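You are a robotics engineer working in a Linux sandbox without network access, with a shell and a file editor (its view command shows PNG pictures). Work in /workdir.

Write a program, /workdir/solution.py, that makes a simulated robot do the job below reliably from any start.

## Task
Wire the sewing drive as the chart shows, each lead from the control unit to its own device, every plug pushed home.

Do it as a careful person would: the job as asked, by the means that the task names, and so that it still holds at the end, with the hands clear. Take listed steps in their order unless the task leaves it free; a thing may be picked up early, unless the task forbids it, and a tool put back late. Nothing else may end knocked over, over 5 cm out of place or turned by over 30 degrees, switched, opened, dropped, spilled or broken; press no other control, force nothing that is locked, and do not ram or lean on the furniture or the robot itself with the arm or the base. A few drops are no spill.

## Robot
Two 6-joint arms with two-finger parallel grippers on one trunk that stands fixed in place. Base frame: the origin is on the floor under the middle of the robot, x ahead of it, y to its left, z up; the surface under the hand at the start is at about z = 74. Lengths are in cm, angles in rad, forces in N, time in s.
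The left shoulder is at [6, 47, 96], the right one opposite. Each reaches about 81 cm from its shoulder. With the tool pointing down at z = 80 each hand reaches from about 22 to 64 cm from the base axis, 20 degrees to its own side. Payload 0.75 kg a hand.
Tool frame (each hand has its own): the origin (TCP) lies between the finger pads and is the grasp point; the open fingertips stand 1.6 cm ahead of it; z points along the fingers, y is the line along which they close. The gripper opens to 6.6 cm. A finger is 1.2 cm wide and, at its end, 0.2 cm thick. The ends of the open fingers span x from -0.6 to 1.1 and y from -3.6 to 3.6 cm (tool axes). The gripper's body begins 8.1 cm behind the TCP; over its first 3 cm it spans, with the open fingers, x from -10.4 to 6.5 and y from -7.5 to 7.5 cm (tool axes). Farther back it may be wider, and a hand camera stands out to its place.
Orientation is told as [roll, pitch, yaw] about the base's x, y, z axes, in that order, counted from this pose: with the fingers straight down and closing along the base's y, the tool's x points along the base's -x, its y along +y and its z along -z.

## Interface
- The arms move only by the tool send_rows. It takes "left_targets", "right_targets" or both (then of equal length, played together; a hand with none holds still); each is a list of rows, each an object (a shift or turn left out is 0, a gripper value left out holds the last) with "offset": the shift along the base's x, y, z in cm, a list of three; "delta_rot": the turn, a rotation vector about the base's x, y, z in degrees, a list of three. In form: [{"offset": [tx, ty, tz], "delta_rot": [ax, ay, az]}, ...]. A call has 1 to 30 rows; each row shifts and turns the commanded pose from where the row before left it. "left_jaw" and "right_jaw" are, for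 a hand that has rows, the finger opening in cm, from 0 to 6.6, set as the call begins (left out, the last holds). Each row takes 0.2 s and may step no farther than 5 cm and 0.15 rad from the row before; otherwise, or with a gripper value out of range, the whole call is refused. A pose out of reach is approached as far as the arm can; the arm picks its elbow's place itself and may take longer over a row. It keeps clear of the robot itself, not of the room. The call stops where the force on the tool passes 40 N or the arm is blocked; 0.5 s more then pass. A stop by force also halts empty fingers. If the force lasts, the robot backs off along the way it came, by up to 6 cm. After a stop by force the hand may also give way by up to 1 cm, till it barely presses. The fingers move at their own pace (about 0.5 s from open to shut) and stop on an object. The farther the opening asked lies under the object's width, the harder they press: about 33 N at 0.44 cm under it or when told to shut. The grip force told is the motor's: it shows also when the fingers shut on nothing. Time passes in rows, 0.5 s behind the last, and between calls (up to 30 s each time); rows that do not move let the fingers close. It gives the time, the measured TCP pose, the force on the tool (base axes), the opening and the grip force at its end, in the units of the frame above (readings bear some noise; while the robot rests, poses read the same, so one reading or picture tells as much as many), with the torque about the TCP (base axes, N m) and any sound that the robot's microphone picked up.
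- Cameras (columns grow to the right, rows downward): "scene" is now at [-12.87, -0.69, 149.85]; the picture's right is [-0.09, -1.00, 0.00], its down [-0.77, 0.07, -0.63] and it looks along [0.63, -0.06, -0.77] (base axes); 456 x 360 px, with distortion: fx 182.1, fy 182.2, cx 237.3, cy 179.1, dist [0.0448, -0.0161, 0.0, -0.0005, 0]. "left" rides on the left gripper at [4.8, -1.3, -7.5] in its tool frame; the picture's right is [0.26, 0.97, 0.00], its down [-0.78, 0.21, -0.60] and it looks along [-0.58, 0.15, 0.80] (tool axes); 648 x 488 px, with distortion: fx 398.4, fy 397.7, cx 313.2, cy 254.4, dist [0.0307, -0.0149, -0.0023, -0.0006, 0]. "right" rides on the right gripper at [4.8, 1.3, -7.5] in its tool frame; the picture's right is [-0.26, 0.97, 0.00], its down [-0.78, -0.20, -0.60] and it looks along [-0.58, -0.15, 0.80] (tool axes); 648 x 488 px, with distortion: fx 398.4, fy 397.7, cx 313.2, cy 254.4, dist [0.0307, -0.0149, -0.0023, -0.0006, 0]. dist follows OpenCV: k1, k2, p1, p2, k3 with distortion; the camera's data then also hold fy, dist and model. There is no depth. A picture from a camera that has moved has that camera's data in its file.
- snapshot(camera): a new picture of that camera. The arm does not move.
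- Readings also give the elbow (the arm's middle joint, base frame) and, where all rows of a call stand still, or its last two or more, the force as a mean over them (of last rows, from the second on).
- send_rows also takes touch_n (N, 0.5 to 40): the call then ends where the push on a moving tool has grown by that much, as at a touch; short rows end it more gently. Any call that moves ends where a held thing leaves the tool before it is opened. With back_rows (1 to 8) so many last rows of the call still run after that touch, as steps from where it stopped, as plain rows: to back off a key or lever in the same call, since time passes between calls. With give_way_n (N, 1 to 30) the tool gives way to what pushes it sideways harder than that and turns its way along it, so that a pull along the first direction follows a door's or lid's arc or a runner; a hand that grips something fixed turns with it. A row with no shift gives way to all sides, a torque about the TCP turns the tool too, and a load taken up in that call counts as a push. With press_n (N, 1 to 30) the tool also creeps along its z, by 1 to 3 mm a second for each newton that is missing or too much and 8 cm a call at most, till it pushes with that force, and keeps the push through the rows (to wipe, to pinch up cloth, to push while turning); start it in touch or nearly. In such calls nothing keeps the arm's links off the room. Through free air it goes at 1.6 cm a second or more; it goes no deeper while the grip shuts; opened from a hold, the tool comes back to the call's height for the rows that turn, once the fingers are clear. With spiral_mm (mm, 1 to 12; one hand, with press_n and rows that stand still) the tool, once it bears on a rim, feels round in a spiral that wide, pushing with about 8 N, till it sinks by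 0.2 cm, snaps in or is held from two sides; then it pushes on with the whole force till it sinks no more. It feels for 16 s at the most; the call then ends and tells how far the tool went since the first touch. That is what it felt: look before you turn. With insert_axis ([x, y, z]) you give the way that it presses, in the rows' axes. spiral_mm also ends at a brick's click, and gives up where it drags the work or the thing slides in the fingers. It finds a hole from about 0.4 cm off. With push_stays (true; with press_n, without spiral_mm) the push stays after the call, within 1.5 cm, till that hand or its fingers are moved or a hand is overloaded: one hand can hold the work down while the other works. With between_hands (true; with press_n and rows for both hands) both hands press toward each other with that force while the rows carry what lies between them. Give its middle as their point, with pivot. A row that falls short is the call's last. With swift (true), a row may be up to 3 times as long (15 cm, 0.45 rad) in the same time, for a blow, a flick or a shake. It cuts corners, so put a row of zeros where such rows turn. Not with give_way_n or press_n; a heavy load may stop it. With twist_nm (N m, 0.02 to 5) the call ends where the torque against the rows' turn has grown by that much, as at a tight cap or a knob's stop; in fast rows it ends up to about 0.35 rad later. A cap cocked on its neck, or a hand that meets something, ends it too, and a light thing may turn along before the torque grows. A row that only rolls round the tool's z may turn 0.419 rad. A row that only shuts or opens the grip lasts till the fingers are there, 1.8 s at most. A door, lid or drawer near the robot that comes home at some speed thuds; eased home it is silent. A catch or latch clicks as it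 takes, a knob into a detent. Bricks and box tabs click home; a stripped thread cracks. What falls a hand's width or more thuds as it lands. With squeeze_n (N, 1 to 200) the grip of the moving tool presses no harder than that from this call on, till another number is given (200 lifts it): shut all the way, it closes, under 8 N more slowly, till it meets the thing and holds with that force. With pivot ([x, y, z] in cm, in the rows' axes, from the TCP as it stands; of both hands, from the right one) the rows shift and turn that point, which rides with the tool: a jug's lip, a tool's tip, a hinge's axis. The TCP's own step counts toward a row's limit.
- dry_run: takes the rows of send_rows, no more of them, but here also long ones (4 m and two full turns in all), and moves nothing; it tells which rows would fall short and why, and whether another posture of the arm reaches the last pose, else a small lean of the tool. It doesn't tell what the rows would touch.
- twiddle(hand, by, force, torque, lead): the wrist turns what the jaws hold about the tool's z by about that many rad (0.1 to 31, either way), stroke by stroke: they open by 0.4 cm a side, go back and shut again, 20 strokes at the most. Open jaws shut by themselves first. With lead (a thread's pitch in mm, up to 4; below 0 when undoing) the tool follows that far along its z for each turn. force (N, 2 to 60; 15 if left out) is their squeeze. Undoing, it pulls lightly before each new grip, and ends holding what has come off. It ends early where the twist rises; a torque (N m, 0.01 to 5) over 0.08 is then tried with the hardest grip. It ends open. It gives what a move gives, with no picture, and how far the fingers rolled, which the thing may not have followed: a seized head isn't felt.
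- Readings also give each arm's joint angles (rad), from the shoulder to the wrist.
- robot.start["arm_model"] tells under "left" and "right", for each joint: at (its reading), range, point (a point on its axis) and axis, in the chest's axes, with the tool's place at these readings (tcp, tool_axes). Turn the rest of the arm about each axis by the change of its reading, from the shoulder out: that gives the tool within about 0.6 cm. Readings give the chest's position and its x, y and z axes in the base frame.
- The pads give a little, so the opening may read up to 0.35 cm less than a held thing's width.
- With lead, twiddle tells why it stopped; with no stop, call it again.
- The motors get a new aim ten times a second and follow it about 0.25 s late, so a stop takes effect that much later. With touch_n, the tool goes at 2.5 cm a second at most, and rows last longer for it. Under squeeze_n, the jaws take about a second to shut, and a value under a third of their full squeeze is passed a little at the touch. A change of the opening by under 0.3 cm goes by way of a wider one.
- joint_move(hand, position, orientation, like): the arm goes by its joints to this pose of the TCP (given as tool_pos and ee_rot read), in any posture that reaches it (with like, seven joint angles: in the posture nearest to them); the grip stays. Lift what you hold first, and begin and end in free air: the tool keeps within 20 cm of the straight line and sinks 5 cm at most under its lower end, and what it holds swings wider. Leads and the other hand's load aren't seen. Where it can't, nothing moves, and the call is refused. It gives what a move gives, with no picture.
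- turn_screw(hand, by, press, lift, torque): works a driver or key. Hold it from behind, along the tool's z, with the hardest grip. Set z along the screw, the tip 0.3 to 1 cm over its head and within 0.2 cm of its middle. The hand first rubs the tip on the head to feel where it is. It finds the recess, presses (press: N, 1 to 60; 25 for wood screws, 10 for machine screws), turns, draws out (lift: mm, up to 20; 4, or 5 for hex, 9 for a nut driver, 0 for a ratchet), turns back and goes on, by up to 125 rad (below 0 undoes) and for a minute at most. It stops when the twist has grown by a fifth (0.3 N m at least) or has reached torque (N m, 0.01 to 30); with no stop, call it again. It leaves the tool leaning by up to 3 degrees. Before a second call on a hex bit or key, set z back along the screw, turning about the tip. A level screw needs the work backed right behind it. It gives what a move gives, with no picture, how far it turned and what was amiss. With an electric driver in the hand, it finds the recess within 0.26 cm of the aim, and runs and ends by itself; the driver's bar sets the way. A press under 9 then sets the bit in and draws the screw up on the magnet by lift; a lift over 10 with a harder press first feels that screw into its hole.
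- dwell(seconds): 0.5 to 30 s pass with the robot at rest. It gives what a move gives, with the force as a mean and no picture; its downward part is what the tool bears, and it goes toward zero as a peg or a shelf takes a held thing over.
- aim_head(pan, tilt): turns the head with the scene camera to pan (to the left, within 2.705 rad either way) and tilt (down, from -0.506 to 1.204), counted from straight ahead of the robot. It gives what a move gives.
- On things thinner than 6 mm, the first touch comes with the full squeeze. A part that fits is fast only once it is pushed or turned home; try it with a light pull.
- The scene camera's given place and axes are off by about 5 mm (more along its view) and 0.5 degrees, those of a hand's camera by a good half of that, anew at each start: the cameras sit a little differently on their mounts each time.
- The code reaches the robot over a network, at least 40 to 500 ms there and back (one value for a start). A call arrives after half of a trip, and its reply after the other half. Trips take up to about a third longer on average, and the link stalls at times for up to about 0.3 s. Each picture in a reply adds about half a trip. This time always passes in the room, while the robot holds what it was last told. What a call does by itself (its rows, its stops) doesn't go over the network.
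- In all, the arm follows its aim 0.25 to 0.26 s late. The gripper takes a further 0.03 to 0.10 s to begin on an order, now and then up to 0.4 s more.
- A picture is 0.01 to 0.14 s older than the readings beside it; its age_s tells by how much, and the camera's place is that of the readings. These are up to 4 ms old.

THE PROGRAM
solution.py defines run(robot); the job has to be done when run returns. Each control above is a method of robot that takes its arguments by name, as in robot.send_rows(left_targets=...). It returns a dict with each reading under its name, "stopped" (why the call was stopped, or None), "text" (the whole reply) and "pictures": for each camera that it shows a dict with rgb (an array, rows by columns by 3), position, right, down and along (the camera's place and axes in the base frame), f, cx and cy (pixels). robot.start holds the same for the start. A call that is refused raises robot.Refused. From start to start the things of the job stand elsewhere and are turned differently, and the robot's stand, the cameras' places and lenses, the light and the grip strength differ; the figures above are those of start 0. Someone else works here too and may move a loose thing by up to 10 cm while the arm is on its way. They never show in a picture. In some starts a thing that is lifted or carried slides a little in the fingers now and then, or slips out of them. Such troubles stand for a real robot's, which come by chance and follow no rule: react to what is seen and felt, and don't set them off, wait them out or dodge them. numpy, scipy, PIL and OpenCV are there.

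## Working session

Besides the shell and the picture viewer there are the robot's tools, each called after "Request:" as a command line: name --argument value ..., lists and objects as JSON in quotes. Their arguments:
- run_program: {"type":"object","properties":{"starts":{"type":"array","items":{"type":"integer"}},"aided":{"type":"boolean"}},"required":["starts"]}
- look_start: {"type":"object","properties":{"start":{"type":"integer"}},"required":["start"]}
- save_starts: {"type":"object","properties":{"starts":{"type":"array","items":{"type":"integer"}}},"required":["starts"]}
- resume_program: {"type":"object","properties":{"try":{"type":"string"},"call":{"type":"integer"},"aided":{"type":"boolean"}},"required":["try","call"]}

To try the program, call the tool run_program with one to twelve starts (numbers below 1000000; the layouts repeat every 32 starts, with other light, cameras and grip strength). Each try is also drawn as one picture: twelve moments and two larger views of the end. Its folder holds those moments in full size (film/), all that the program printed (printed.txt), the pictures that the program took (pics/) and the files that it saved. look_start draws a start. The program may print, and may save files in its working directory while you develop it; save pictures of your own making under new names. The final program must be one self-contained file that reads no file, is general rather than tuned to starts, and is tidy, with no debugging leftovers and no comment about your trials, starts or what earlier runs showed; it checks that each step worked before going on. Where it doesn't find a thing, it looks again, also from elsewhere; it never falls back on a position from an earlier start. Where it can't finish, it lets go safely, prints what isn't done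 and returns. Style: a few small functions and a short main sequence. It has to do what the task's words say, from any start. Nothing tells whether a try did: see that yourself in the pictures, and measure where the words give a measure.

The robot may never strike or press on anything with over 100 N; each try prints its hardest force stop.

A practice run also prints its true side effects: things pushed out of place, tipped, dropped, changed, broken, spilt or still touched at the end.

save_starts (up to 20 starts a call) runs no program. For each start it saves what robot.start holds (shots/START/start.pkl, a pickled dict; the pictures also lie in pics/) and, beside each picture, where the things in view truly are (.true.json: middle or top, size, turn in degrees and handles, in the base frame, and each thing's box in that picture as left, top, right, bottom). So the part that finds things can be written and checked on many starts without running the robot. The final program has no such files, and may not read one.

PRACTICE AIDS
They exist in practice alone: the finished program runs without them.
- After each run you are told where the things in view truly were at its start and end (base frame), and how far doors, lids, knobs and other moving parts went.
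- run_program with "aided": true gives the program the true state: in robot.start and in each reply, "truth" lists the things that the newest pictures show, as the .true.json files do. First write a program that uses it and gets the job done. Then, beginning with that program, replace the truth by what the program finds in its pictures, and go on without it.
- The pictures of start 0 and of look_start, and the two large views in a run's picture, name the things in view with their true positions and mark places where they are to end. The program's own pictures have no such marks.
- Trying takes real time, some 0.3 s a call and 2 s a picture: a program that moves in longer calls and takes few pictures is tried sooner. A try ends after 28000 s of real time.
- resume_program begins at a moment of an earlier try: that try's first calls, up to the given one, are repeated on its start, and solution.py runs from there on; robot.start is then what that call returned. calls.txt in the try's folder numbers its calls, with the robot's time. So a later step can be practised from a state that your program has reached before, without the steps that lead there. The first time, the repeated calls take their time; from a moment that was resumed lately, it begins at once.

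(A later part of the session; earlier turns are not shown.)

```bash
cd /workdir && ls && wc -l src/*.py && cat src/a_base.py src/b_rig.py
```

```text
__pycache__
dev.py
devrun.py
devtools.py
e1.py
ed.py
ev.sh
fit0.pkl
fit1.pkl
fit2.pkl
fit4.pkl
grid.py
kin.py
mont.py
mos.py
pics
plot.py
pushes.py
rng.sh
runs
seg.py
sfm.py
sfm0.pkl
sfm0r.pkl
shots
shots.py
solution.py
src
src_v1
start0
t1.py
t10.py
t11.py
t12.py
t13.py
t14.py
t2.py
t3.py
t4.py
t5.py
t6.py
t7.py
t8.py
t9.py
trk.py
v
   90 src/a_base.py
  100 src/b_rig.py
  166 src/c_view.py
  176 src/ce_plugs.py
  203 src/d_arm.py
  118 src/e_table.py
  196 src/f_plan.py
  378 src/g_work.py
 1427 total
"""Wires the sewing drive as its chart shows.

Places are in cm in the bench frame: the origin lies on the table under the
middle of the control unit's front, x points into that front, y left, z up.
Poses are 4 x 4 matrices.
"""
from collections import namedtuple
from copy import copy
from itertools import combinations, permutations, product

import cv2
import numpy as np
from scipy.optimize import linear_sum_assignment
from scipy.spatial import ConvexHull
from scipy.spatial.transform import Rotation

X, Y, Z = np.eye(3)
DOWN = np.diag([-1.0, 1.0, -1.0])   # the tool's axes with the fingers straight down


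class Trouble(Exception):
    """A step did not work out."""


# ---------------------------------------------------------------- geometry

def turn(vector):
    return cv2.Rodrigues(np.asarray(vector, float))[0]


def turn_of(matrix):
    return Rotation.from_matrix(matrix).as_rotvec()


def unit(v):
    return v / np.maximum(np.linalg.norm(v, axis=-1, keepdims=True), 1e-9)


def wrap(angle):
    return (angle + np.pi) % (2 * np.pi) - np.pi


def ramp(x, low, high):
    return np.clip((x - low) / (high - low), 0, 1)


def pose(place=(0, 0, 0), axes=np.eye(3)):
    T = np.eye(4)
    T[:3, :3], T[:3, 3] = axes, place
    return T


def inverse(T):
    return pose(-T[:3, :3].T @ T[:3, 3], T[:3, :3].T)


def apply(T, points):
    return np.asarray(points, float) @ T[:3, :3].T + T[:3, 3]


def shifted(T, by):
    return pose(T[:3, 3] + by, T[:3, :3])


def nudged(T, step):
    """T shifted by step[:3] and turned about its own place by step[3:]."""
    return pose(T[:3, 3] + step[:3], turn(step[3:]) @ T[:3, :3])


def gap(A, B):
    """The step that takes pose B to pose A."""
    return np.r_[A[:3, 3] - B[:3, 3], turn_of(A[:3, :3] @ B[:3, :3].T)]


def line(start, goal, stride):
    """Poses at most stride apart on the straight way to goal."""
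    step = gap(goal, start)
    count = int(max(np.linalg.norm(step[:3]), 25 * np.linalg.norm(step[3:])) / stride - 0.01) + 1
    return [nudged(start, step * k / count) for k in range(1, count + 1)]


def apart(A, B):
    return np.linalg.norm(A[:3, 3] - B[:3, 3])


def tool_pose(place, yaw=0.0, pitch=0.0, roll=0.0):
    """Fingers down, then leant sideways by roll and ahead by pitch, then turned by yaw."""
    return pose(place, turn(yaw * Z) @ turn(roll * X) @ turn(-pitch * Y) @ DOWN)


# ---------------------------------------------------------------- the drive's parts

SOCKET_Z = 3.2
PLATE = (1.405, 1.11)   # half width and height of a socket's plate
HOLES = {"jack": (0.36,), "flat": (0.76, 0.28), "square": (0.65, 0.445), "barrel": (0.315,)}
Box = namedtuple("Box", "y half_width height dark")
Circuit = namedtuple("Circuit", "name kind unit_y device")
CONTROL_UNIT = Box(0.0, 11.35, 7.43, True)
CIRCUITS = [   # in the order of the chart's rows
    Circuit("pedal", "jack", 8.4, Box(37.0, 4.1, 6.37, True)),
    Circuit("motor", "flat", 4.2, Box(22.5, 4.9, 6.3, False)),
    Circuit("panel", "square", 0.0, Box(-20.0, 4.6, 6.35, False)),
    Circuit("needle", "jack", -4.2, Box(-30.5, 2.68, 6.3, False)),
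    Circuit("lamp", "barrel", -8.4, Box(-39.5, 2.8, 6.33, True)),
]
BOXES = [CONTROL_UNIT] + [c.device for c in CIRCUITS]
BOX_DEPTH = 5.0
CHART = pose((7.7, -4.57, 0.6), turn(np.radians(30) * Y))
CHART_ROWS = 23.5 - 3.735 * np.arange(5)
CHART_PLUGS = (7.15, -5.35)
TABLE_EDGE_X = -28.0


def outline(y, z, half_y, half_z, bright_outside, slack, sides="lrtb", step=0.35, trim=0.15):
    """Points on a rectangle in the plane x = 0; a row is place, tangent, bright side, slack."""
    rows = []
    for side in sides:
        out = {"l": Y, "r": -Y, "t": Z, "b": -Z}[side]
        along, reach, half = (Z, half_y, half_z) if side in "lr" else (Y, half_z, half_y)
        for s in np.linspace(trim - half, half - trim, max(2, int(2 * half / step))):
            place = y * Y + z * Z + reach * out + s * along
            rows.append(np.r_[place, along, out if bright_outside else -out, slack])
    return rows


def socket_edges(y, kind, dark_box):
    rows = outline(y, SOCKET_Z, *PLATE, not dark_box, 0.01 if dark_box else 0.02)
    hole = HOLES[kind]
    if len(hole) == 2:
        return rows + outline(y, SOCKET_Z, *hole, True, 0.01, step=0.2, trim=0.1)
    spokes = [turn(a * X) @ Y for a in np.arange(12) * np.pi / 6]
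    return rows + [np.r_[y * Y + SOCKET_Z * Z + hole[0] * s, np.cross(X, s), s, 0.01] for s in spokes]


def chart_edges():
    rows = outline(13.88, 16.0, 5.45, 9.7, True, 0.03, "lb", 0.7, 0.7)
    rows += outline(0.05, 15.0, 21.0, 15.0, False, 0.05, "lr", 1.5, 0.7)
    for v in CHART_ROWS:
        rows += outline(13.88, v + 1.85, 5.45, 0.85, True, 0.03, "r", 0.6)
        rows += outline(-12.9, v, 6.35, 1.57, True, 0.03, "tbr", 1.0, 0.7)
        rows += outline(0.9, v, 5.0, 0.37, True, 0.04, "b", 0.7, 0.7)
        for u in CHART_PLUGS:
            rows += outline(u, v, 1.25, 0.85, True, 0.04, "tb", 0.6, 0.35)
    rows, axes = np.array(rows), CHART[:3, :3].T
    return list(np.c_[apply(CHART, rows[:, :3]), rows[:, 3:6] @ axes, rows[:, 6:9] @ axes, rows[:, 9]])


def bench_edges():
    rows = chart_edges()
    for c in CIRCUITS:
        rows += socket_edges(c.unit_y, c.kind, True) + socket_edges(c.device.y, c.kind, c.device.dark)
    for b in BOXES:
        foot = 0.2 if b.dark else 0.31
        rows += outline(b.y, (b.height + foot) / 2, b.half_width, (b.height - foot) / 2, b.dark, 0.06, "lrb", 0.6, 0.4)
        rows += outline(b.y, b.height / 2, b.half_width, b.height / 2 - 0.12, True, 0.1, "t", 0.8, 0.4)
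    return np.array(rows)


BENCH_EDGES = bench_edges()

# One finger as convex parts in the tool frame, y counted outward from its pad.
FINGER = [
    np.array([(-0.62, 0, 1.65), (0.62, 0, 1.65), (-0.62, 0.25, 1.65), (0.62, 0.25, 1.65),
              (-1.25, 0, -3), (-1.25, 2.0, -3), (1.8, 0, -3), (1.8, 2.0, -3),
              (-1.8, 0, -7), (-1.8, 3, -7), (2.0, 0.2, -5.5), (2.0, 2.3, -5.5)]),
    np.array([(1.9 + 0.95 * np.cos(a), y, -4.9 + 0.95 * np.sin(a))
              for a in np.arange(12) * np.pi / 6 for y in (0.5, 2.5)]
             + [(2, 0.9, -6.6), (1, 3.2, -6.6), (2, 3.2, -6.6)]),
]


def block(low, high, step=1.2):
    """Points on the faces of a box."""
    points = np.array(list(product(*[np.linspace(a, b, int((b - a) / step) + 2) for a, b in zip(low, high)])))
    return points[((points == low) | (points == high)).any(1)]


# The rest of the hand in the tool frame: its rail, its camera, the housing opposite that, and the wrist.
HAND = np.concatenate([block((-2.5, -7.5, -11), (3, 7.5, -8.1)), block((3, -3, -12), (7, 3, -7)),
                       block((-10.4, -2.2, -14.5), (-2.5, 2.2, -9)), block((-3, -3, -21), (3, 3, -11), 2.5)])
FINGER_POINTS = np.concatenate([s * FINGER[0][:4] + (1 - s) * FINGER[0][[4, 6, 5, 7]] for s in np.linspace(0.2, 0.8, 4)]
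                               + FINGER)
# What stands on the bench, each as its lowest and highest corner: the boxes, the treadle, the motor,
# the sensor's knob, the lamp's neck and head, and the leaning chart in steps.
FIXTURES = [((0, b.y - b.half_width, 0), (BOX_DEPTH + 0.5, b.y + b.half_width, b.height + 0.1)) for b in BOXES] + [
    ((0, 32.5, 0), (24, 41.5, 7)), ((5, 14, 0), (16, 32, 11.5)), ((0.4, -32.6, 0), (4.6, -28.4, 9.6)),
    ((1.6, -40.4, 0), (3.4, -38.6, 24)), ((4, -43, 14), (20, -31, 26)),
] + [((7.3 + 0.577 * z, -26, z), (40, 17, z + 4)) for z in range(0, 28, 4)]
```

```bash
cd /workdir && cat src/c_view.py src/ce_plugs.py
```

```text
# ---------------------------------------------------------------- pictures

def slopes_of(image):
    return np.stack([cv2.Sobel(image, -1, 1, 0), cv2.Sobel(image, -1, 0, 1)], -1) / 8


class View:
    """A hand camera's picture with the camera's pose and the part that the fingers hide."""

    def __init__(self, picture, camera, mount, opening, margin=4):
        self.rgb, self.camera, self.mount, self.opening = picture["rgb"], camera, mount, opening
        self.f = picture["f"]
        self.focal = np.array([self.f, picture.get("fy", self.f)])
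        self.centre = np.array([picture["cx"], picture["cy"]])
        self.dist = picture.get("dist", np.zeros(5))
        self.hidden = np.zeros(self.rgb.shape[:2], np.float32)
        for side in (1, -1):
            for part in FINGER:
                self.hide(apply(inverse(mount), (part + opening / 2 * Y) * [1, side, 1]), margin)
        grey = cv2.cvtColor(self.rgb, cv2.COLOR_RGB2GRAY).astype(np.float32)
        sharp, level = cv2.GaussianBlur(grey, (0, 0), 0.9), cv2.GaussianBlur(grey, (0, 0), 2.5) + 25
        self.slopes = np.dstack([slopes_of(sharp), level])

    def pixels(self, seen):
        """Pixels of points given in the camera's frame."""
        flat = np.clip(seen[..., :2] / np.maximum(seen[..., 2:], 0.3), -1.6, 1.6)
        x, y = flat[..., 0], flat[..., 1]
        k1, k2, p1, p2, k3 = self.dist
        r2 = np.minimum(x * x + y * y, 1.5)
        grow = 1 + r2 * (k1 + r2 * (k2 + r2 * k3))
        bent = np.stack([x * grow + 2 * p1 * x * y + p2 * (r2 + 2 * x * x),
                         y * grow + p1 * (r2 + 2 * y * y) + 2 * p2 * x * y], -1)
        return bent * self.focal + self.centre

    def hide(self, corners, margin):
        """Marks as hidden the convex body with these corners (camera frame)."""
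        points = np.concatenate([(s * corners[:, None] + (1 - s) * corners).reshape(-1, 3) for s in (0, 0.2, 0.5)])
        points = points[(points[:, 2] > 0.8) & (np.abs(points[:, :2]).max(1) < 1.6 * points[:, 2])]
        if len(points):
            hull = cv2.convexHull(self.pixels(points).round().astype(np.int32))
            cv2.fillConvexPoly(self.hidden, hull, 1)
            cv2.polylines(self.hidden, [hull], True, 1, 2 * margin)

    @staticmethod
    def sample(image, pixels, outside=0):
        grid = pixels.astype(np.float32).reshape(len(pixels), -1, 2)
        values = cv2.remap(image, grid, None, cv2.INTER_LINEAR, borderValue=(outside,) * 4)
        return values.reshape(pixels.shape[:-1] + image.shape[2:])

    def project(self, points, camera=None):
        """The pixels at which these places of the bench appear, and whether they are in sight."""
        seen = apply(inverse(self.camera if camera is None else camera), points)
        pixels = np.where(seen[..., 2:] > 2, self.pixels(seen), -9)
        return pixels, self.sample(self.hidden, pixels, 1) < 0.01

    def edges_in_picture(self, edges, camera):
        """Each edge point in the camera's frame, its pixel, and the picture's normal there."""
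        axes = camera[:3, :3]
        seen = apply(inverse(camera), edges[:, :3])
        at = self.pixels(seen)
        normal = unit(self.pixels(seen + 0.02 * edges[:, 3:6] @ axes) - at)[:, ::-1] * [1, -1]
        side = ((self.pixels(seen + 0.02 * edges[:, 6:9] @ axes) - at) * normal).sum(1)
        return seen, at, normal * np.sign(side)[:, None]


def fit_edges(view, camera, edges_from, slopes, expected, stiffness, gates):
    """Moves the camera's pose till a model's edges lie on the picture's.

    slopes holds the x and y slopes of an image and the level that they are measured against.
    The pose is drawn toward the expected one. Returns the pose, the information that the
    picture gives on it, and how well each edge point was matched.
    """
    for gate in gates:
        edges = edges_from(camera)
        if len(edges) < 8:
            return camera, np.zeros((6, 6)), np.zeros(1)
        seen, at, normal = view.edges_in_picture(edges, camera)
        offsets = np.arange(-2 * gate - 2, 2 * gate + 2.1, 0.5)
        probes = at[:, None] + offsets[:, None] * normal[:, None]
        gx, gy, level = np.moveaxis(view.sample(slopes, probes), -1, 0)
        across, along = gx * normal[:, :1] + gy * normal[:, 1:], gx * normal[:, 1:] - gy * normal[:, :1]
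        strength = np.sqrt(np.clip((across / (level + 1e-3) - 0.006) / 0.04, 0, 1))
        strength *= (np.abs(along) < 0.5 * across) & (view.sample(view.hidden, probes, 1) < 0.5)
        strength = strength[:, 1:-1] * (across[:, 1:-1] >= across[:, :-2]) * (across[:, 1:-1] > across[:, 2:])
        i, j = np.arange(len(at)), (strength * np.exp(-0.5 * (offsets[1:-1] / gate) ** 2)).argmax(1)
        before, top, after = across[i, j], across[i, j + 1], across[i, j + 2]
        off = offsets[j + 1] + 0.25 * np.clip((after - before) / np.maximum(2 * top - before - after, 1e-6), -1, 1)

        axes, depth = camera[:3, :3], seen[:, 2:]
        pull = view.f / depth * np.c_[normal, -(normal * seen[:, :2] / depth).sum(1)] @ axes.T
        J = np.c_[-pull, np.cross(pull, seen @ axes.T)]
        slack = np.hypot(0.4, edges[:, 9] * view.f / depth[:, 0])
        step, astray = np.zeros(6), gap(camera, expected)
        for _ in range(4):
            trust = strength[i, j] / (1 + ((off - J @ step) / np.maximum(gate / 2, slack)) ** 2) ** 2
            weight = trust / (2 * np.maximum(slack, gate / 3)) ** 2
            information = J.T @ (J * weight[:, None])
            step = np.linalg.solve(information + stiffness, J.T @ (weight * off) - stiffness @ astray)
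        camera = nudged(camera, step)
    return camera, information, strength[i, j] * np.exp(-0.5 * ((off - J @ step) / (slack + 0.3)) ** 2)


def behind_boxes(points, eye):
    ray = eye - points + 1e-9
    hidden = np.zeros(points.shape[:-1], bool)
    for b in BOXES:
        near = (np.array([0, b.y - b.half_width - 0.3, 0]) - points) / ray
        far = (np.array([BOX_DEPTH + 0.5, b.y + b.half_width + 0.3, b.height + 0.4]) - points) / ray
        hidden |= np.minimum(near, far).max(-1) < np.maximum(near, far).min(-1)
    return hidden & (points[..., 0] > 1)


def bench_in_view(view, camera):
    edges = BENCH_EDGES[view.project(BENCH_EDGES[:, :3], camera)[1]]
    return edges[~behind_boxes(edges[:, :3], camera[:3, 3])]


def search_bench(view, cameras, reach):
    """Tries these camera poses, each swung by up to reach pixels; returns the best matches."""
    gx, gy, level = np.moveaxis(view.slopes, -1, 0)
    strength = np.sqrt(np.clip((np.hypot(gx, gy) / level - 0.008) / 0.05, 0, 1)) * (1 - view.hidden)
    direction, k, layers = np.arctan2(gy, gx), reach // 4, []
    for angle in np.arange(16) * np.pi / 8:
        layer = cv2.dilate(strength * (np.cos(direction - angle) > 0.93), np.ones((5, 5), np.uint8))
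        layer = cv2.GaussianBlur(layer, (0, 0), 2)[::4, ::4]
        layers.append(np.pad(layer - cv2.blur(layer, (15, 15)), k + 1))
    windows = np.lib.stride_tricks.sliding_window_view(np.array(layers), (2 * k + 1, 2 * k + 1), axis=(1, 2))
    found = []
    for camera in cameras:
        edges = BENCH_EDGES[~behind_boxes(BENCH_EDGES[:, :3], camera[:3, 3])]
        seen, at, normal = view.edges_in_picture(edges, camera)
        inside = (seen[:, 2] > 2) & (at > 0).all(1) & (at < np.array(view.hidden.shape[::-1]) - 4).all(1)
        if inside.sum() < 20:
            continue
        layer = np.round(np.arctan2(normal[inside, 1], normal[inside, 0]) * 8 / np.pi).astype(int) % 16
        column, row = np.round(at[inside] / 4).astype(int).T + 1
        score = windows[layer, row, column].sum(0)
        middle = np.median(at[inside], axis=0) - view.centre
        swing = 4 * (np.array(np.unravel_index(score.argmax(), score.shape))[::-1] - k)
        rays = unit(np.array([[*(middle + swing), view.f], [*middle, view.f]]))
        found.append((score.max(), camera @ pose(axes=turn(np.cross(*rays)))))
    return [camera for _, camera in sorted(found, key=lambda f: -f[0])[:5]]


def locate_camera(view, spread):
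    """The camera's true pose from the drive and chart in its picture, or None.

    spread is the covariance of the pose that the view was given.
    """
    shift, swing = np.sqrt(np.diag(spread)[:3]), np.sqrt(np.diag(spread)[3:].max())
    starts = [view.camera]
    if shift.max() > 0.15 or swing > 0.008:
        steps = [np.arange(-round(s / 2), round(s / 2) + 1) * 4.0 for s in shift[:2]]
        rolls = np.arange(-round(swing * 40), round(swing * 40) + 1) * 0.06
        depths = (-1, 0, 1) if 0.4 < shift.max() < 3 else (0,)
        trials = [shifted(view.camera, (x, y, 0)) @ pose(d * Z, turn(roll * Z))
                  for x in steps[0] for y in steps[1] for d in depths for roll in rolls]
        starts += search_bench(view, trials, int(np.clip(1500 * swing + 40 * shift.max(), 24, 96)))
    stiffness = np.linalg.inv(4 * spread + np.diag([0.1] * 3 + [0.004] * 3) ** 2)
    fits = [fit_edges(view, start, lambda c: bench_in_view(view, c), view.slopes, view.camera, stiffness,
                      (8, 6, 4, 3, 2, 1.5, 1.2, 1.2)) for start in starts]
    camera, information, match = max(fits, key=lambda fit: fit[2].sum())
    enough = 150 if shift.max() > 3 else 30 if len(starts) > 1 else 13
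    return (camera, information) if match.sum() > enough and match.mean() > 0.5 else None


# ---------------------------------------------------------------- plugs

COLOURS = ("yellow", "red", "green", "blue", "white")
# A plug's frame lies in the middle of its body, x toward its tip.
BODY_END = 1.5
Shape = namedtuple("Shape", "half_width half_height tip round body")
Plug = namedtuple("Plug", "colour pose score")


def rod(*rings, sides=8):
    """Corners of a body along x; each ring is its place and its half width across the flats."""
    angles = (np.arange(sides) + 0.5) * 2 * np.pi / sides
    return np.array([(x, r * np.cos(a), r * np.sin(a)) for x, flats in rings
                     for r in [flats / np.cos(np.pi / sides)] for a in angles])


def rounded_block(half, radius):
    corners = np.array(list(product((-1, 1), repeat=3))) * (np.array(half) - radius)
    bulges = radius * unit(np.array([d for d in product((-1.0, 0.0, 1.0), repeat=3) if any(d)]))
    points = (corners[:, None] + bulges).reshape(-1, 3)
    return points[ConvexHull(points).vertices]


ROUND_BODY = rod((-1.49, 0.7), (-1.45, 0.74), (1.45, 0.74), (1.49, 0.7))
FLAT_BODY = rounded_block((1.495, 0.993, 0.7), 0.2)
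BOOT = rod((-BODY_END, 0.425), (-2.47, 0.285), sides=16)
SHAPES = {"jack": Shape(0.75, 0.75, 3.0, True, ROUND_BODY), "barrel": Shape(0.75, 0.75, 0.95, True, ROUND_BODY),
          "flat": Shape(1.0, 0.7, 0.9, False, FLAT_BODY), "square": Shape(1.0, 0.7, 1.3, False, FLAT_BODY)}

CELL = 0.15
TABLE_CORNER = np.array([TABLE_EDGE_X - 6, -75.0])
TABLE_GRID = np.dstack([*np.meshgrid(np.arange(TABLE_CORNER[0], 6, CELL), np.arange(TABLE_CORNER[1], 75, CELL),
                                     indexing="ij")])
TABLE_GRID = np.dstack([TABLE_GRID, np.full(TABLE_GRID.shape[:2], 0.6)])


def wood_colour(view):
    """The table's colour in this picture, or None where too little of it shows."""
    grid = TABLE_GRID[::6, ::6]
    pixels, shown = view.project(grid)
    colours = view.sample(view.rgb, pixels)[shown & (grid[..., 0] < -1)].astype(float)
    red, green, blue = colours.T
    colours = colours[(red > 1.1 * green) & (red < 1.6 * green) & (blue > 0.4 * green) & (blue < 0.85 * green)]
    return np.median(colours, axis=0) if len(colours) > 100 else None


def colour_shares(rgb, wood):
    """How surely each pixel has each lead's colour, judged against the table's colour."""
    red, green, blue = np.moveaxis((cv2.GaussianBlur(rgb.astype(np.float32), (0, 0), 0.8) + 3) / np.float32(wood + 3), -1, 0)
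    u, v = np.log(red / green), np.log(blue / green)
    lit = ramp(np.maximum(np.maximum(red, green), 0.7 * blue), 0.22, 0.32)
    return {"yellow": lit * ramp(-v, 0.22, 0.42) * ramp(np.abs(u + 0.04), 0.3, 0.2),
            "red": lit * ramp(u, 0.16, 0.34),
            "green": lit * ramp(-u - 0.66 * v, 0.18, 0.34) * ramp(-u, 0.2, 0.35),
            "blue": lit * ramp(v, 0.52, 0.66),
            "white": ramp(v, 0.17, 0.28) * ramp(v, 0.62, 0.52) * ramp(np.abs(u + 0.66 * v), 0.2, 0.12)
            * ramp(blue, 0.9, 1.2)}


def shadow(corners, eye):
    """The outline that a convex body covers on the table's grid, seen from eye."""
    flat = eye[:2] + (corners[:, :2] - eye[:2]) * (eye[2] - TABLE_GRID[0, 0, 2]) / (eye[2] - corners[:, 2:])
    return cv2.convexHull(flat.astype(np.float32))[:, 0]


def plug_template(shape, lying, eye, half=26):
    """Weights round a plug that lies like this: positive on it, negative next to it."""
    def mask(corners):
        image = np.zeros((2 * half + 1, 2 * half + 1), np.uint8)
        outline_ = (shadow(apply(lying, corners), eye) - lying[:2, 3]) / CELL + half
        return cv2.fillConvexPoly(image, np.round(16 * outline_[:, ::-1]).astype(np.int32), 1, shift=4)
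    body, boot = mask(shape.body * 0.95), mask(BOOT * [1, 0.8, 0.8])
    cable = mask(rod((-2.4, 0.3), (-3.4, 0.6)))
    ring = cv2.dilate(body | boot, cv2.getStructuringElement(cv2.MORPH_ELLIPSE, (7, 7)))
    weights = np.where(body, 1, np.where(boot, 2, -1.0 * ring * (1 - cable))).astype(np.float32)
    return weights / np.abs(weights).sum()


def match_plug(signal, cell, shape, eye, reach=10, half=26):
    """The best way for a plug to lie near this cell of the table's grid, and its score."""
    patch = cv2.getRectSubPix(signal, (2 * (reach + half) + 1,) * 2, (float(cell[1]), float(cell[0])))
    postures = [(0, shape.half_height, 0)] + ([] if shape.round else [(np.pi / 2, shape.half_width, 0.06)])
    best = (-1, None)
    for (roll, height, doubt), yaw in product(postures, np.arange(36) * np.pi / 18):
        lying = pose(TABLE_GRID[cell] * [1, 1, 0] + height * Z, turn(yaw * Z) @ turn(roll * X))
        scores = cv2.matchTemplate(patch, plug_template(shape, lying, eye, half), cv2.TM_CCORR) - doubt
        if scores.max() > best[0]:
            off = CELL * (np.array(np.unravel_index(scores.argmax(), scores.shape)) - reach)
            best = (scores.max(), shifted(lying, (*off, 0)))
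    return best


def detect_plugs(share, known, colour, shape, eye):
    """Plugs in one colour's share of the table's grid."""
    signal = ((2 * share - 1) * known).astype(np.float32)
    thickness = cv2.distanceTransform(cv2.morphologyEx((signal > 0).astype(np.uint8), cv2.MORPH_CLOSE, np.ones((2, 2))),
                                      cv2.DIST_L2, 5) * CELL
    thickness[thickness > 2] = 0
    plugs = []
    for _ in range(6):
        cell = np.unravel_index(thickness.argmax(), thickness.shape)
        if thickness[cell] < 0.5:
            break
        score, lying = match_plug(signal, cell, shape, eye)
        cv2.circle(thickness, (int(cell[1]), int(cell[0])), 7, 0, -1)
        if score > 0.45 and all(np.linalg.norm(lying[:3, 3] - p.pose[:3, 3]) > 1.3 for p in plugs):
            plugs.append(Plug(colour, lying, score))
            covered = np.round((shadow(apply(lying, shape.body), eye) - TABLE_CORNER) / CELL).astype(np.int32)[:, ::-1]
            cv2.fillConvexPoly(thickness, covered, 0)
            cv2.fillConvexPoly(signal, covered, 0)
    return plugs


def silhouette(corners, eye):
    """Edge points round a convex body as seen from eye."""
    ahead = unit(corners.mean(0) - eye)
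    across = unit(np.cross(ahead, np.eye(3)[np.abs(ahead).argmin()]))
    rays = corners - eye
    flat = np.c_[rays @ across, rays @ np.cross(ahead, across)] / (rays @ ahead)[:, None]
    rim = corners[cv2.convexHull(np.float32(1000 * flat), returnPoints=False)[:, 0]]
    sides = np.roll(rim, 1, axis=0) - rim
    counts = (np.linalg.norm(sides, axis=1) / 0.1).astype(int)
    side = np.repeat(np.arange(len(rim)), counts)
    share = (np.arange(len(side)) - (np.cumsum(counts) - counts)[side] + 0.5) / counts[side]
    places = rim[side] + share[:, None] * sides[side]
    return np.c_[places, unit(sides[side]), unit(corners.mean(0) - places), np.full(len(side), 0.01)]


def behind(planes, points, eye):
    """Whether the ray from eye to each point meets the convex body with these faces."""
    start, speed = planes[:, :3] @ eye + planes[:, 3], (points - eye) @ planes[:, :3].T
    meets = -start / np.where(np.abs(speed) < 1e-9, 1e-9, speed)
    return np.where(speed < 0, meets, 0).max(1) < np.minimum(np.where(speed >= 0, meets, 9).min(1), 0.995)


def plug_edges(view, shape, camera):
    """A plug's outline in its own frame, less what the fingers hide."""
    eye = camera[:3, 3]
    body, boot = silhouette(shape.body, eye), silhouette(BOOT, eye)
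    body = body[~behind(BOOT_FACES, eye + 2 * (body[:, :3] - eye), eye)]
    boot = boot[~behind(ConvexHull(1.05 * shape.body).equations, eye + 2 * (boot[:, :3] - eye), eye) & (np.abs(boot[:, 3]) > 0.5)]
    edges = np.r_[body, boot]
    in_tool = view.mount @ inverse(camera)
    for side, faces in product((1, -1), FINGER_FACES):
        points = apply(in_tool, np.r_[[eye], edges[:, :3]]) * [1, side, 1] - (view.opening / 2 + 0.08) * Y
        edges = edges[~behind(faces, points[1:], points[0])]
    return edges


BOOT_FACES = ConvexHull(rod((-BODY_END, 0.5), (-4, 0.4))).equations
FINGER_FACES = [ConvexHull(part).equations for part in FINGER]


def fit_plug(view, colour, shape, expected, spread, tries=((0,) * 6,)):
    """The plug's pose on the bench from its outline, with the share of that outline that was seen.

    spread tells how far the pose may be off and tries where else to start, both in the plug's axes.
    """
    inward = slopes_of(cv2.GaussianBlur(view.shares[colour], (0, 0), 2))
    contrast = np.sqrt((slopes_of(cv2.GaussianBlur(view.rgb.astype(np.float32), (0, 0), 0.9)) ** 2).sum((2, 3)))
    steepness = np.hypot(inward[..., 0], inward[..., 1])
    slopes = np.dstack([inward * (contrast * ramp(steepness, 0.03, 0.08) / (steepness + 1e-6))[..., None], view.slopes[..., 2]])
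    camera = inverse(expected) @ view.camera
    lever = np.eye(6)
    lever[:3, 3:] = np.cross(np.eye(3), camera[:3, 3]).T
    stiffness = np.linalg.inv(lever @ np.diag(np.square(spread)) @ lever.T)
    bare = copy(view)
    bare.hidden = np.zeros_like(view.hidden)
    pixel = view.f / np.linalg.norm(camera[:3, 3])
    gates = [max(1.2, pixel * g) for g in (0.3, 0.2, 0.14, 0.1, 0.06, 0.04, 0.03, 0.03)]
    fits = [fit_edges(bare, inverse(nudged(np.eye(4), np.array(start, float))) @ camera, lambda c: plug_edges(view, shape, c),
                      slopes, camera, stiffness, gates) for start in tries]
    camera, _, match = max(fits, key=lambda fit: fit[2].sum() * fit[2].mean())
    return Plug(colour, view.camera @ inverse(camera), match.mean())
```

```bash
cd /workdir && cat src/d_arm.py src/e_table.py
```

```text
# ---------------------------------------------------------------- arms

ALONG_FOREARM = np.array([[0, 0, -1], [0, 1, 0], [1, 0, 0]], float)   # wrist axes in the tool frame
# Expected errors: the six joints' zeros, the arm's base on the bench, the camera on the hand.
ERROR_SIZES = np.array([0.03, 0.01, 0.01, 0.06, 0.04, 0.06] + [3, 8, 0.4, 0.008, 0.008, 0.03]
                       + [0.25, 0.25, 0.45, 0.005, 0.005, 0.005])
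JOINT_RANGES = np.array([[-3.0, 0.1, 0.55, -2.2, 0.2, -3.04], [3.0, 2.0, 2.7, 2.2, 2.18, 3.04]])
# How far each joint's command has to swing before a joint that turns back moves again.
DEAD_BANDS = np.array([0.005, 0.029, 0.013, 0.005, 0.009, 0.005])
JOINT_STIFFNESS = np.array([10000, 17500, 17500, 3500, 5500, 2000])   # N cm / rad
BENCH_GUESS = np.array([50.0, -2.0, 74.0])   # in the robot's frame; only aims the first look
OPEN = 6.6


def camera_of(picture):
    axes = np.array([picture["right"], picture["down"], picture["along"]], float).T
    return pose(picture["position"], Rotation.from_matrix(axes).as_matrix())


class Arm:
    """One arm, calibrated against the bench from its own pictures as it works.

    Its joints are: waist, rise of the upper arm, bend of the elbow and the wrist's roll, bend and twist.
    """

    def __init__(self, robot, name):
        self.robot, self.name, self.side = robot, name, 1 if name == "left" else -1
        model = robot.start["arm_model"][name]
        shoulder, elbow, wrist = np.array(model["point"])[[1, 3, 5]]
        self.shoulder = shoulder + robot.start["chest position"]
        self.upper, self.fore, self.hand = np.linalg.norm([elbow - shoulder, wrist - elbow, model["tcp"] - wrist], axis=1)
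        self.read(robot.start)
        self.command = self.forward(self.q)
        self.plain_mount = inverse(self.command) @ camera_of(robot.start["pictures"][name])
        self.bench_guess = BENCH_GUESS.copy()
        self.errors, self.spread = np.zeros(18), np.diag(ERROR_SIZES ** 2)
        self.sightings = []
        self.wanted, self.way, self.lead = self.q, np.zeros(6), np.zeros(6)
        self.wood, self.snapped = None, False

    def forward(self, q, with_axes=False):
        """The tool's pose in the robot's frame as the robot itself reckons it."""
        waist = turn(q[0] * Z)
        elbow = self.shoulder + self.upper * (waist @ turn(-q[1] * Y))[:, 0]
        forearm = waist @ turn((q[2] - q[1]) * Y)
        wrist = elbow + self.fore * forearm[:, 0]
        rolled = forearm @ turn(q[3] * X)
        hand = rolled @ turn(q[4] * Y) @ turn(q[5] * X)
        T = pose(wrist + self.hand * hand[:, 0], hand @ ALONG_FOREARM.T)
        if not with_axes:
            return T
        return (T, np.array([self.shoulder, self.shoulder, elbow, wrist, wrist, wrist]),
                np.array([Z, -waist[:, 1], waist[:, 1], forearm[:, 0], rolled[:, 1], hand[:, 0]]))

    def backward(self, T):
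        """The joints for a pose in the robot's frame, or for a stack of poses."""
        x, y, z = np.moveaxis(T[..., :3, 3] - self.hand * T[..., :3, 2] - self.shoulder, -1, 0)
        cosine = (x * x + y * y + z * z - self.upper ** 2 - self.fore ** 2) / (2 * self.upper * self.fore)
        waist, bend = np.arctan2(y, x), np.arccos(np.clip(cosine, -1, 1))
        rise = np.arctan2(z, np.hypot(x, y)) + np.arctan2(self.fore * np.sin(bend), self.upper + self.fore * np.cos(bend))
        along = np.stack([np.cos(waist), np.sin(waist), np.tan(rise - bend)], -1) * np.cos(rise - bend)[..., None]
        across = np.stack([-np.sin(waist), np.cos(waist), 0 * waist], -1)
        W = np.stack([along, across, np.cross(along, across)], -2) @ T[..., :3, :3] @ ALONG_FOREARM
        return np.stack([waist, rise, bend, np.arctan2(W[..., 1, 0], -W[..., 2, 0]),
                         np.arccos(np.clip(W[..., 0, 0], -1, 1)), np.arctan2(W[..., 0, 1], W[..., 0, 2])], -1)

    def base(self):
        """The robot's frame in the bench frame, as this arm's pictures have it."""
        return nudged(pose(self.shoulder - self.bench_guess), self.errors[6:12]) @ pose(-self.shoulder)

    def mount(self):
        return self.plain_mount @ nudged(np.eye(4), self.errors[12:])

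    def tool(self, q=None):
        return self.base() @ self.forward((self.q if q is None else q) + self.errors[:6])

    def joints_for(self, T):
        q = self.backward(inverse(self.base()) @ T) - self.errors[:6]
        q[..., 5] = wrap(q[..., 5])
        return q

    def room(self, T):
        """How far, in rad, the joints stay from their limits at this pose."""
        q = self.joints_for(T)
        return np.minimum(q - JOINT_RANGES[0], JOINT_RANGES[1] - q).min(-1)

    def camera_model(self, q):
        """The camera's pose at these joints, and how each of the errors moves it."""
        base = self.base()
        T, points, axes = self.forward(q + self.errors[:6], True)
        camera = base @ T @ self.mount()
        points, axes = apply(base, points), axes @ base[:3, :3].T
        J = np.zeros((6, 18))
        J[:, :6] = np.c_[np.cross(axes, camera[:3, 3] - points), axes].T
        J[:, 6:12] = np.eye(6)
        J[:3, 9:12] = np.cross(np.eye(3), camera[:3, 3] - points[0]).T
        J[:3, 12:15] = J[3:, 15:] = camera[:3, :3]
        return camera, J

    def calibrate(self):
        """Fits the errors to all sightings of the bench; those near the present posture count most."""
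        for round_ in range(4):
            A, b = np.diag(ERROR_SIZES ** -2.0), -self.errors / ERROR_SIZES ** 2
            for q, seen, information in self.sightings:
                camera, J = self.camera_model(q)
                far = min(np.linalg.norm((q - self.q) * [2, 2, 1, 0.5, 0.5, 0.5]), 1.5)
                noise = np.diag([0.015 + 0.04 * far] * 3 + [0.001 + 0.001 * far] * 3) ** 2
                W, miss = np.linalg.solve(np.eye(6) + information @ noise, information), gap(seen, camera)
                if round_ > 1:
                    W = W / (1 + miss @ W @ miss / 12)
                A, b = A + J.T @ W @ J, b + J.T @ W @ miss
            self.errors = self.errors + np.linalg.solve(A, b)
        self.spread = np.linalg.inv(A)

    def read(self, reply):
        axes = Rotation.from_euler("xyz", reply[self.name + "_ee_rot"]).as_matrix() @ DOWN
        self.q = self.backward(pose(reply[self.name + "_tool_pos"], axes))
        self.opening = reply[self.name + "_width"]
        self.force = np.array(reply[self.name + "_wrist_force"], float)
        self.reply = reply

    def holds(self):
        return self.opening > 0.2 and self.reply[self.name + "_grip_force"] > 5

    def look(self):
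        """Takes a picture; what it shows of the bench improves the calibration."""
        picture = self.robot.snapshot(camera=self.name)["pictures"][self.name]
        self.q = self.backward(camera_of(picture) @ inverse(self.plain_mount))
        camera, J = self.camera_model(self.q)
        view = View(picture, camera, self.mount(), self.opening, 4 if len(self.sightings) > 4 else 10)
        sighting = locate_camera(view, J @ self.spread @ J.T)
        if sighting:
            self.sightings.append((self.q, *sighting))
            self.calibrate()
            view.camera = self.camera_model(self.q)[0]
        view.located = sighting is not None
        wood = wood_colour(view)
        self.wood = self.wood if wood is None else wood
        view.shares = None if self.wood is None else colour_shares(view.rgb, self.wood)
        return view

    def send(self, commands, opening=None):
        """Plays these commanded poses as rows; returns why the robot stopped short, if it did."""
        rows, jaw = [], {} if opening is None else {self.name + "_jaw": float(opening)}
        for T in commands:
            step, self.command = gap(T, self.command), T
            parts = int(max(np.linalg.norm(step[:3]) / 4.9, np.linalg.norm(step[3:]) / 0.145)) + 1
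            rows += [{"offset": (step[:3] / parts).tolist(), "delta_rot": np.degrees(step[3:] / parts).tolist()}] * parts
        for first in range(0, len(rows), 30):
            self.read(self.robot.send_rows(**{self.name + "_targets": rows[first:first + 30]}, **jaw))
            self.snapped |= "snap" in self.reply["text"]
            stopped = self.reply["stopped"] or ("out of reach" in self.reply["text"] and "out of reach")
            if stopped:
                self.command, self.way, self.lead = self.forward(self.q), np.zeros(6), np.zeros(6)
                return stopped
        return None

    def grip(self, opening):
        self.send([self.command] * 3, opening)

    def follow(self, path, learning=1.0, opening=None):
        """Moves the tool through these poses; each joint's command leads it by its friction."""
        commands, q = [], self.q if learning == 1 else self.wanted
        for T in path:
            self.wanted = self.joints_for(T)
            moving = np.abs(self.wanted - q) > 0.002
            way = np.where(moving, np.sign(self.wanted - q), self.way)
            self.lead, self.way = self.lead + (way - self.way) * DEAD_BANDS / 2, way
            q = np.where(moving, self.wanted, q)
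            commands.append(self.forward(self.wanted + self.lead))
        stopped = self.send(commands, opening)
        if stopped or apart(self.tool(), path[-1]) > 3.5:
            raise Trouble(f"the {self.name} arm fell short: {stopped or 'something holds it back'}")
        self.lead = self.lead + learning * np.clip(wrap(self.wanted - self.q), -0.03, 0.03)

    def go(self, goal, stride=1.5):
        self.follow(line(self.tool(), goal, stride))

    def glide(self, start, goal, stride):
        """Moves along a line in short steps, making up for the error after each."""
        for T in line(start, goal, stride):
            self.follow([T], learning=0.45)

    def swing(self, start, goal, stride):
        """Poses from start to goal with the joints turning evenly and the height changing evenly."""
        first, last = self.joints_for(start), self.joints_for(goal)
        count = int(max(np.linalg.norm(goal[:3, 3] - start[:3, 3]), 25 * np.abs(last - first).max()) / stride) + 1
        shares = np.arange(1, count + 1) / count
        poses = [self.tool(first + s * (last - first)) for s in shares]
        return [shifted(T, (s * goal[2, 3] + (1 - s) * start[2, 3] - T[2, 3]) * Z) for s, T in zip(shares, poses)]

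    def push(self, goal, force):
        """Aims at goal and bears on along the bench's x with about this force; the joints are not alike in stiffness."""
        q = self.joints_for(goal)
        T, points, axes = self.forward(q, True)
        torques = np.cross(axes, apply(T, (0, 0, 1.3)) - points) @ self.base()[0, :3] * force
        return self.send([self.forward(q + self.lead + torques / JOINT_STIFFNESS)])

    def relax(self):
        self.lead, self.way = self.lead - self.way * DEAD_BANDS / 2, np.zeros(6)
        self.send([self.forward(self.q + self.lead)])


# ---------------------------------------------------------------- what lies on the table

class Lead:
    """A lead, the sockets that it belongs in (by their y), and those in which its plugs are home."""

    def __init__(self, colour, circuit):
        self.colour, self.circuit, self.shape = colour, circuit, SHAPES[circuit.kind]
        self.home = set()

    def empty_sockets(self):
        return [y for y in (self.circuit.unit_y, self.circuit.device.y) if y not in self.home]

    def place_name(self, y):
        return f"{self.circuit.name} socket of the " + ("control unit" if y == self.circuit.unit_y else "device")


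def home_pose(y, roll=0.0):
    return pose((-BODY_END, y, SOCKET_Z), turn(roll * X))


def upright(plug):
    """The frame at a plug with its x along the plug and its z straight up."""
    return pose(plug[:3, 3], turn(np.arctan2(plug[1, 0], plug[0, 0]) * Z))


def on_its_side(plug, shape):
    return not shape.round and abs(plug[2, 1]) > 0.7


def whole(shape):
    """Corners of a plug's parts: its body, its boot and its tip."""
    return [shape.body, BOOT, rod((BODY_END, 0.35), (BODY_END + shape.tip, 0.35))]


def cells_of(points):
    return np.round((points[..., :2] - TABLE_CORNER) / CELL).astype(np.int32)[..., ::-1]


def covered(image, frames, along, across, step=CELL):
    """The marked area of a map in two strips, on either side of the x axis of a frame or of a stack of them."""
    xs, ys = np.arange(*along, step), np.arange(*across, step)
    xs, ys = [grid.ravel() for grid in np.meshgrid(xs, np.r_[ys, -ys])]
    points = np.swapaxes(frames[..., [0, 1, 3]] @ np.array([xs, ys, np.ones_like(xs)]), -1, -2)
    values = View.sample(image, cells_of(points).reshape(-1, len(xs), 2))
    return values.sum(1).reshape(frames.shape[:-2]) * step ** 2


class Table:
    """The loose plugs and the cables on the table, as the newest pictures have them."""

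    def __init__(self, leads):
        self.leads = leads
        self.cables = {colour: np.zeros(TABLE_GRID.shape[:2], bool) for colour in COLOURS}
        self.plugs = []
        self.disturb()

    def disturb(self):
        """From now on, nothing counts as freshly seen."""
        self.fresh, self.seen = [], np.zeros(TABLE_GRID.shape[:2], np.float32)

    def is_fresh(self, plug):
        return any(plug is p for p in self.fresh)

    def forget(self, plug):
        self.plugs = [p for p in self.plugs if p is not plug]

    def loose(self, lead):
        return [p for p in self.plugs if p.colour == lead.colour]

    def shows_cable(self, lead, place):
        return (np.linalg.norm(TABLE_GRID[self.cables[lead.colour]][:, :2] - place, axis=1) < 10).sum() > 20

    def update(self, view):
        eye, camera = view.camera[:3, 3], inverse(view.camera)
        for lead in self.leads.values():
            for y in lead.home:
                view.hide(apply(camera @ home_pose(y), np.r_[lead.shape.body, BOOT]), 3)
        rays = eye - TABLE_GRID
        pixels, known = view.project(TABLE_GRID)
        known &= (TABLE_GRID[..., 0] < -0.4) & (np.hypot(rays[..., 0], rays[..., 1]) < 1.5 * rays[..., 2])
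        shares = {colour: view.sample(view.shares[colour], pixels) for colour in COLOURS}
        shares["white"] *= (TABLE_GRID[..., 0] > TABLE_EDGE_X + 0.8) & (np.abs(TABLE_GRID[..., 1]) < 60)
        anything = np.max(list(shares.values()), axis=0)
        for colour, lead in self.leads.items():
            share = shares[colour]
            if lead.empty_sockets():
                found = detect_plugs(share, known & (anything < share + 0.5), colour, lead.shape, eye)
                self.merge(lead, found, known)
                for plug, part in product(found, (1.08 * lead.shape.body, BOOT)):
                    cv2.fillConvexPoly(share, cells_of(shadow(apply(plug.pose, part), eye)), 0)
            self.cables[colour][known] = share[known] > 0.6
        self.seen[known] = 1

    def merge(self, lead, found, known):
        """Takes a picture's plugs of one lead in place of those that it should have shown."""
        def in_sight(plug):
            columns, rows = cells_of(apply(plug.pose, 1.3 * lead.shape.body)).T
            return known[np.clip(rows, 0, len(known) - 1), np.clip(columns, 0, known.shape[1] - 1)].all()

        old = [p for p in self.loose(lead)
               if not in_sight(p) or (self.is_fresh(p) and any(apart(p.pose, f.pose) < 1.5 for f in found))]
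        self.fresh += found
        kept = []
        for plug in sorted(found + old, key=lambda p: -p.score - 0.25 * self.is_fresh(p)):
            if all(apart(plug.pose, p.pose) > 1.5 for p in kept):
                kept.append(plug)
        self.plugs = [p for p in self.plugs if p.colour != lead.colour] + kept[:len(lead.empty_sockets())]

    def crowd(self, but):
        """Maps of the cables and of the loose plugs other than this one."""
        cables = np.any(list(self.cables.values()), axis=0).astype(np.float32)
        plugs = np.zeros_like(cables)
        for plug in self.plugs:
            for part in whole(self.leads[plug.colour].shape) if plug is not but else ():
                cv2.fillConvexPoly(plugs, cv2.convexHull(cells_of(apply(plug.pose, part))), 1)
        return cables, plugs
```

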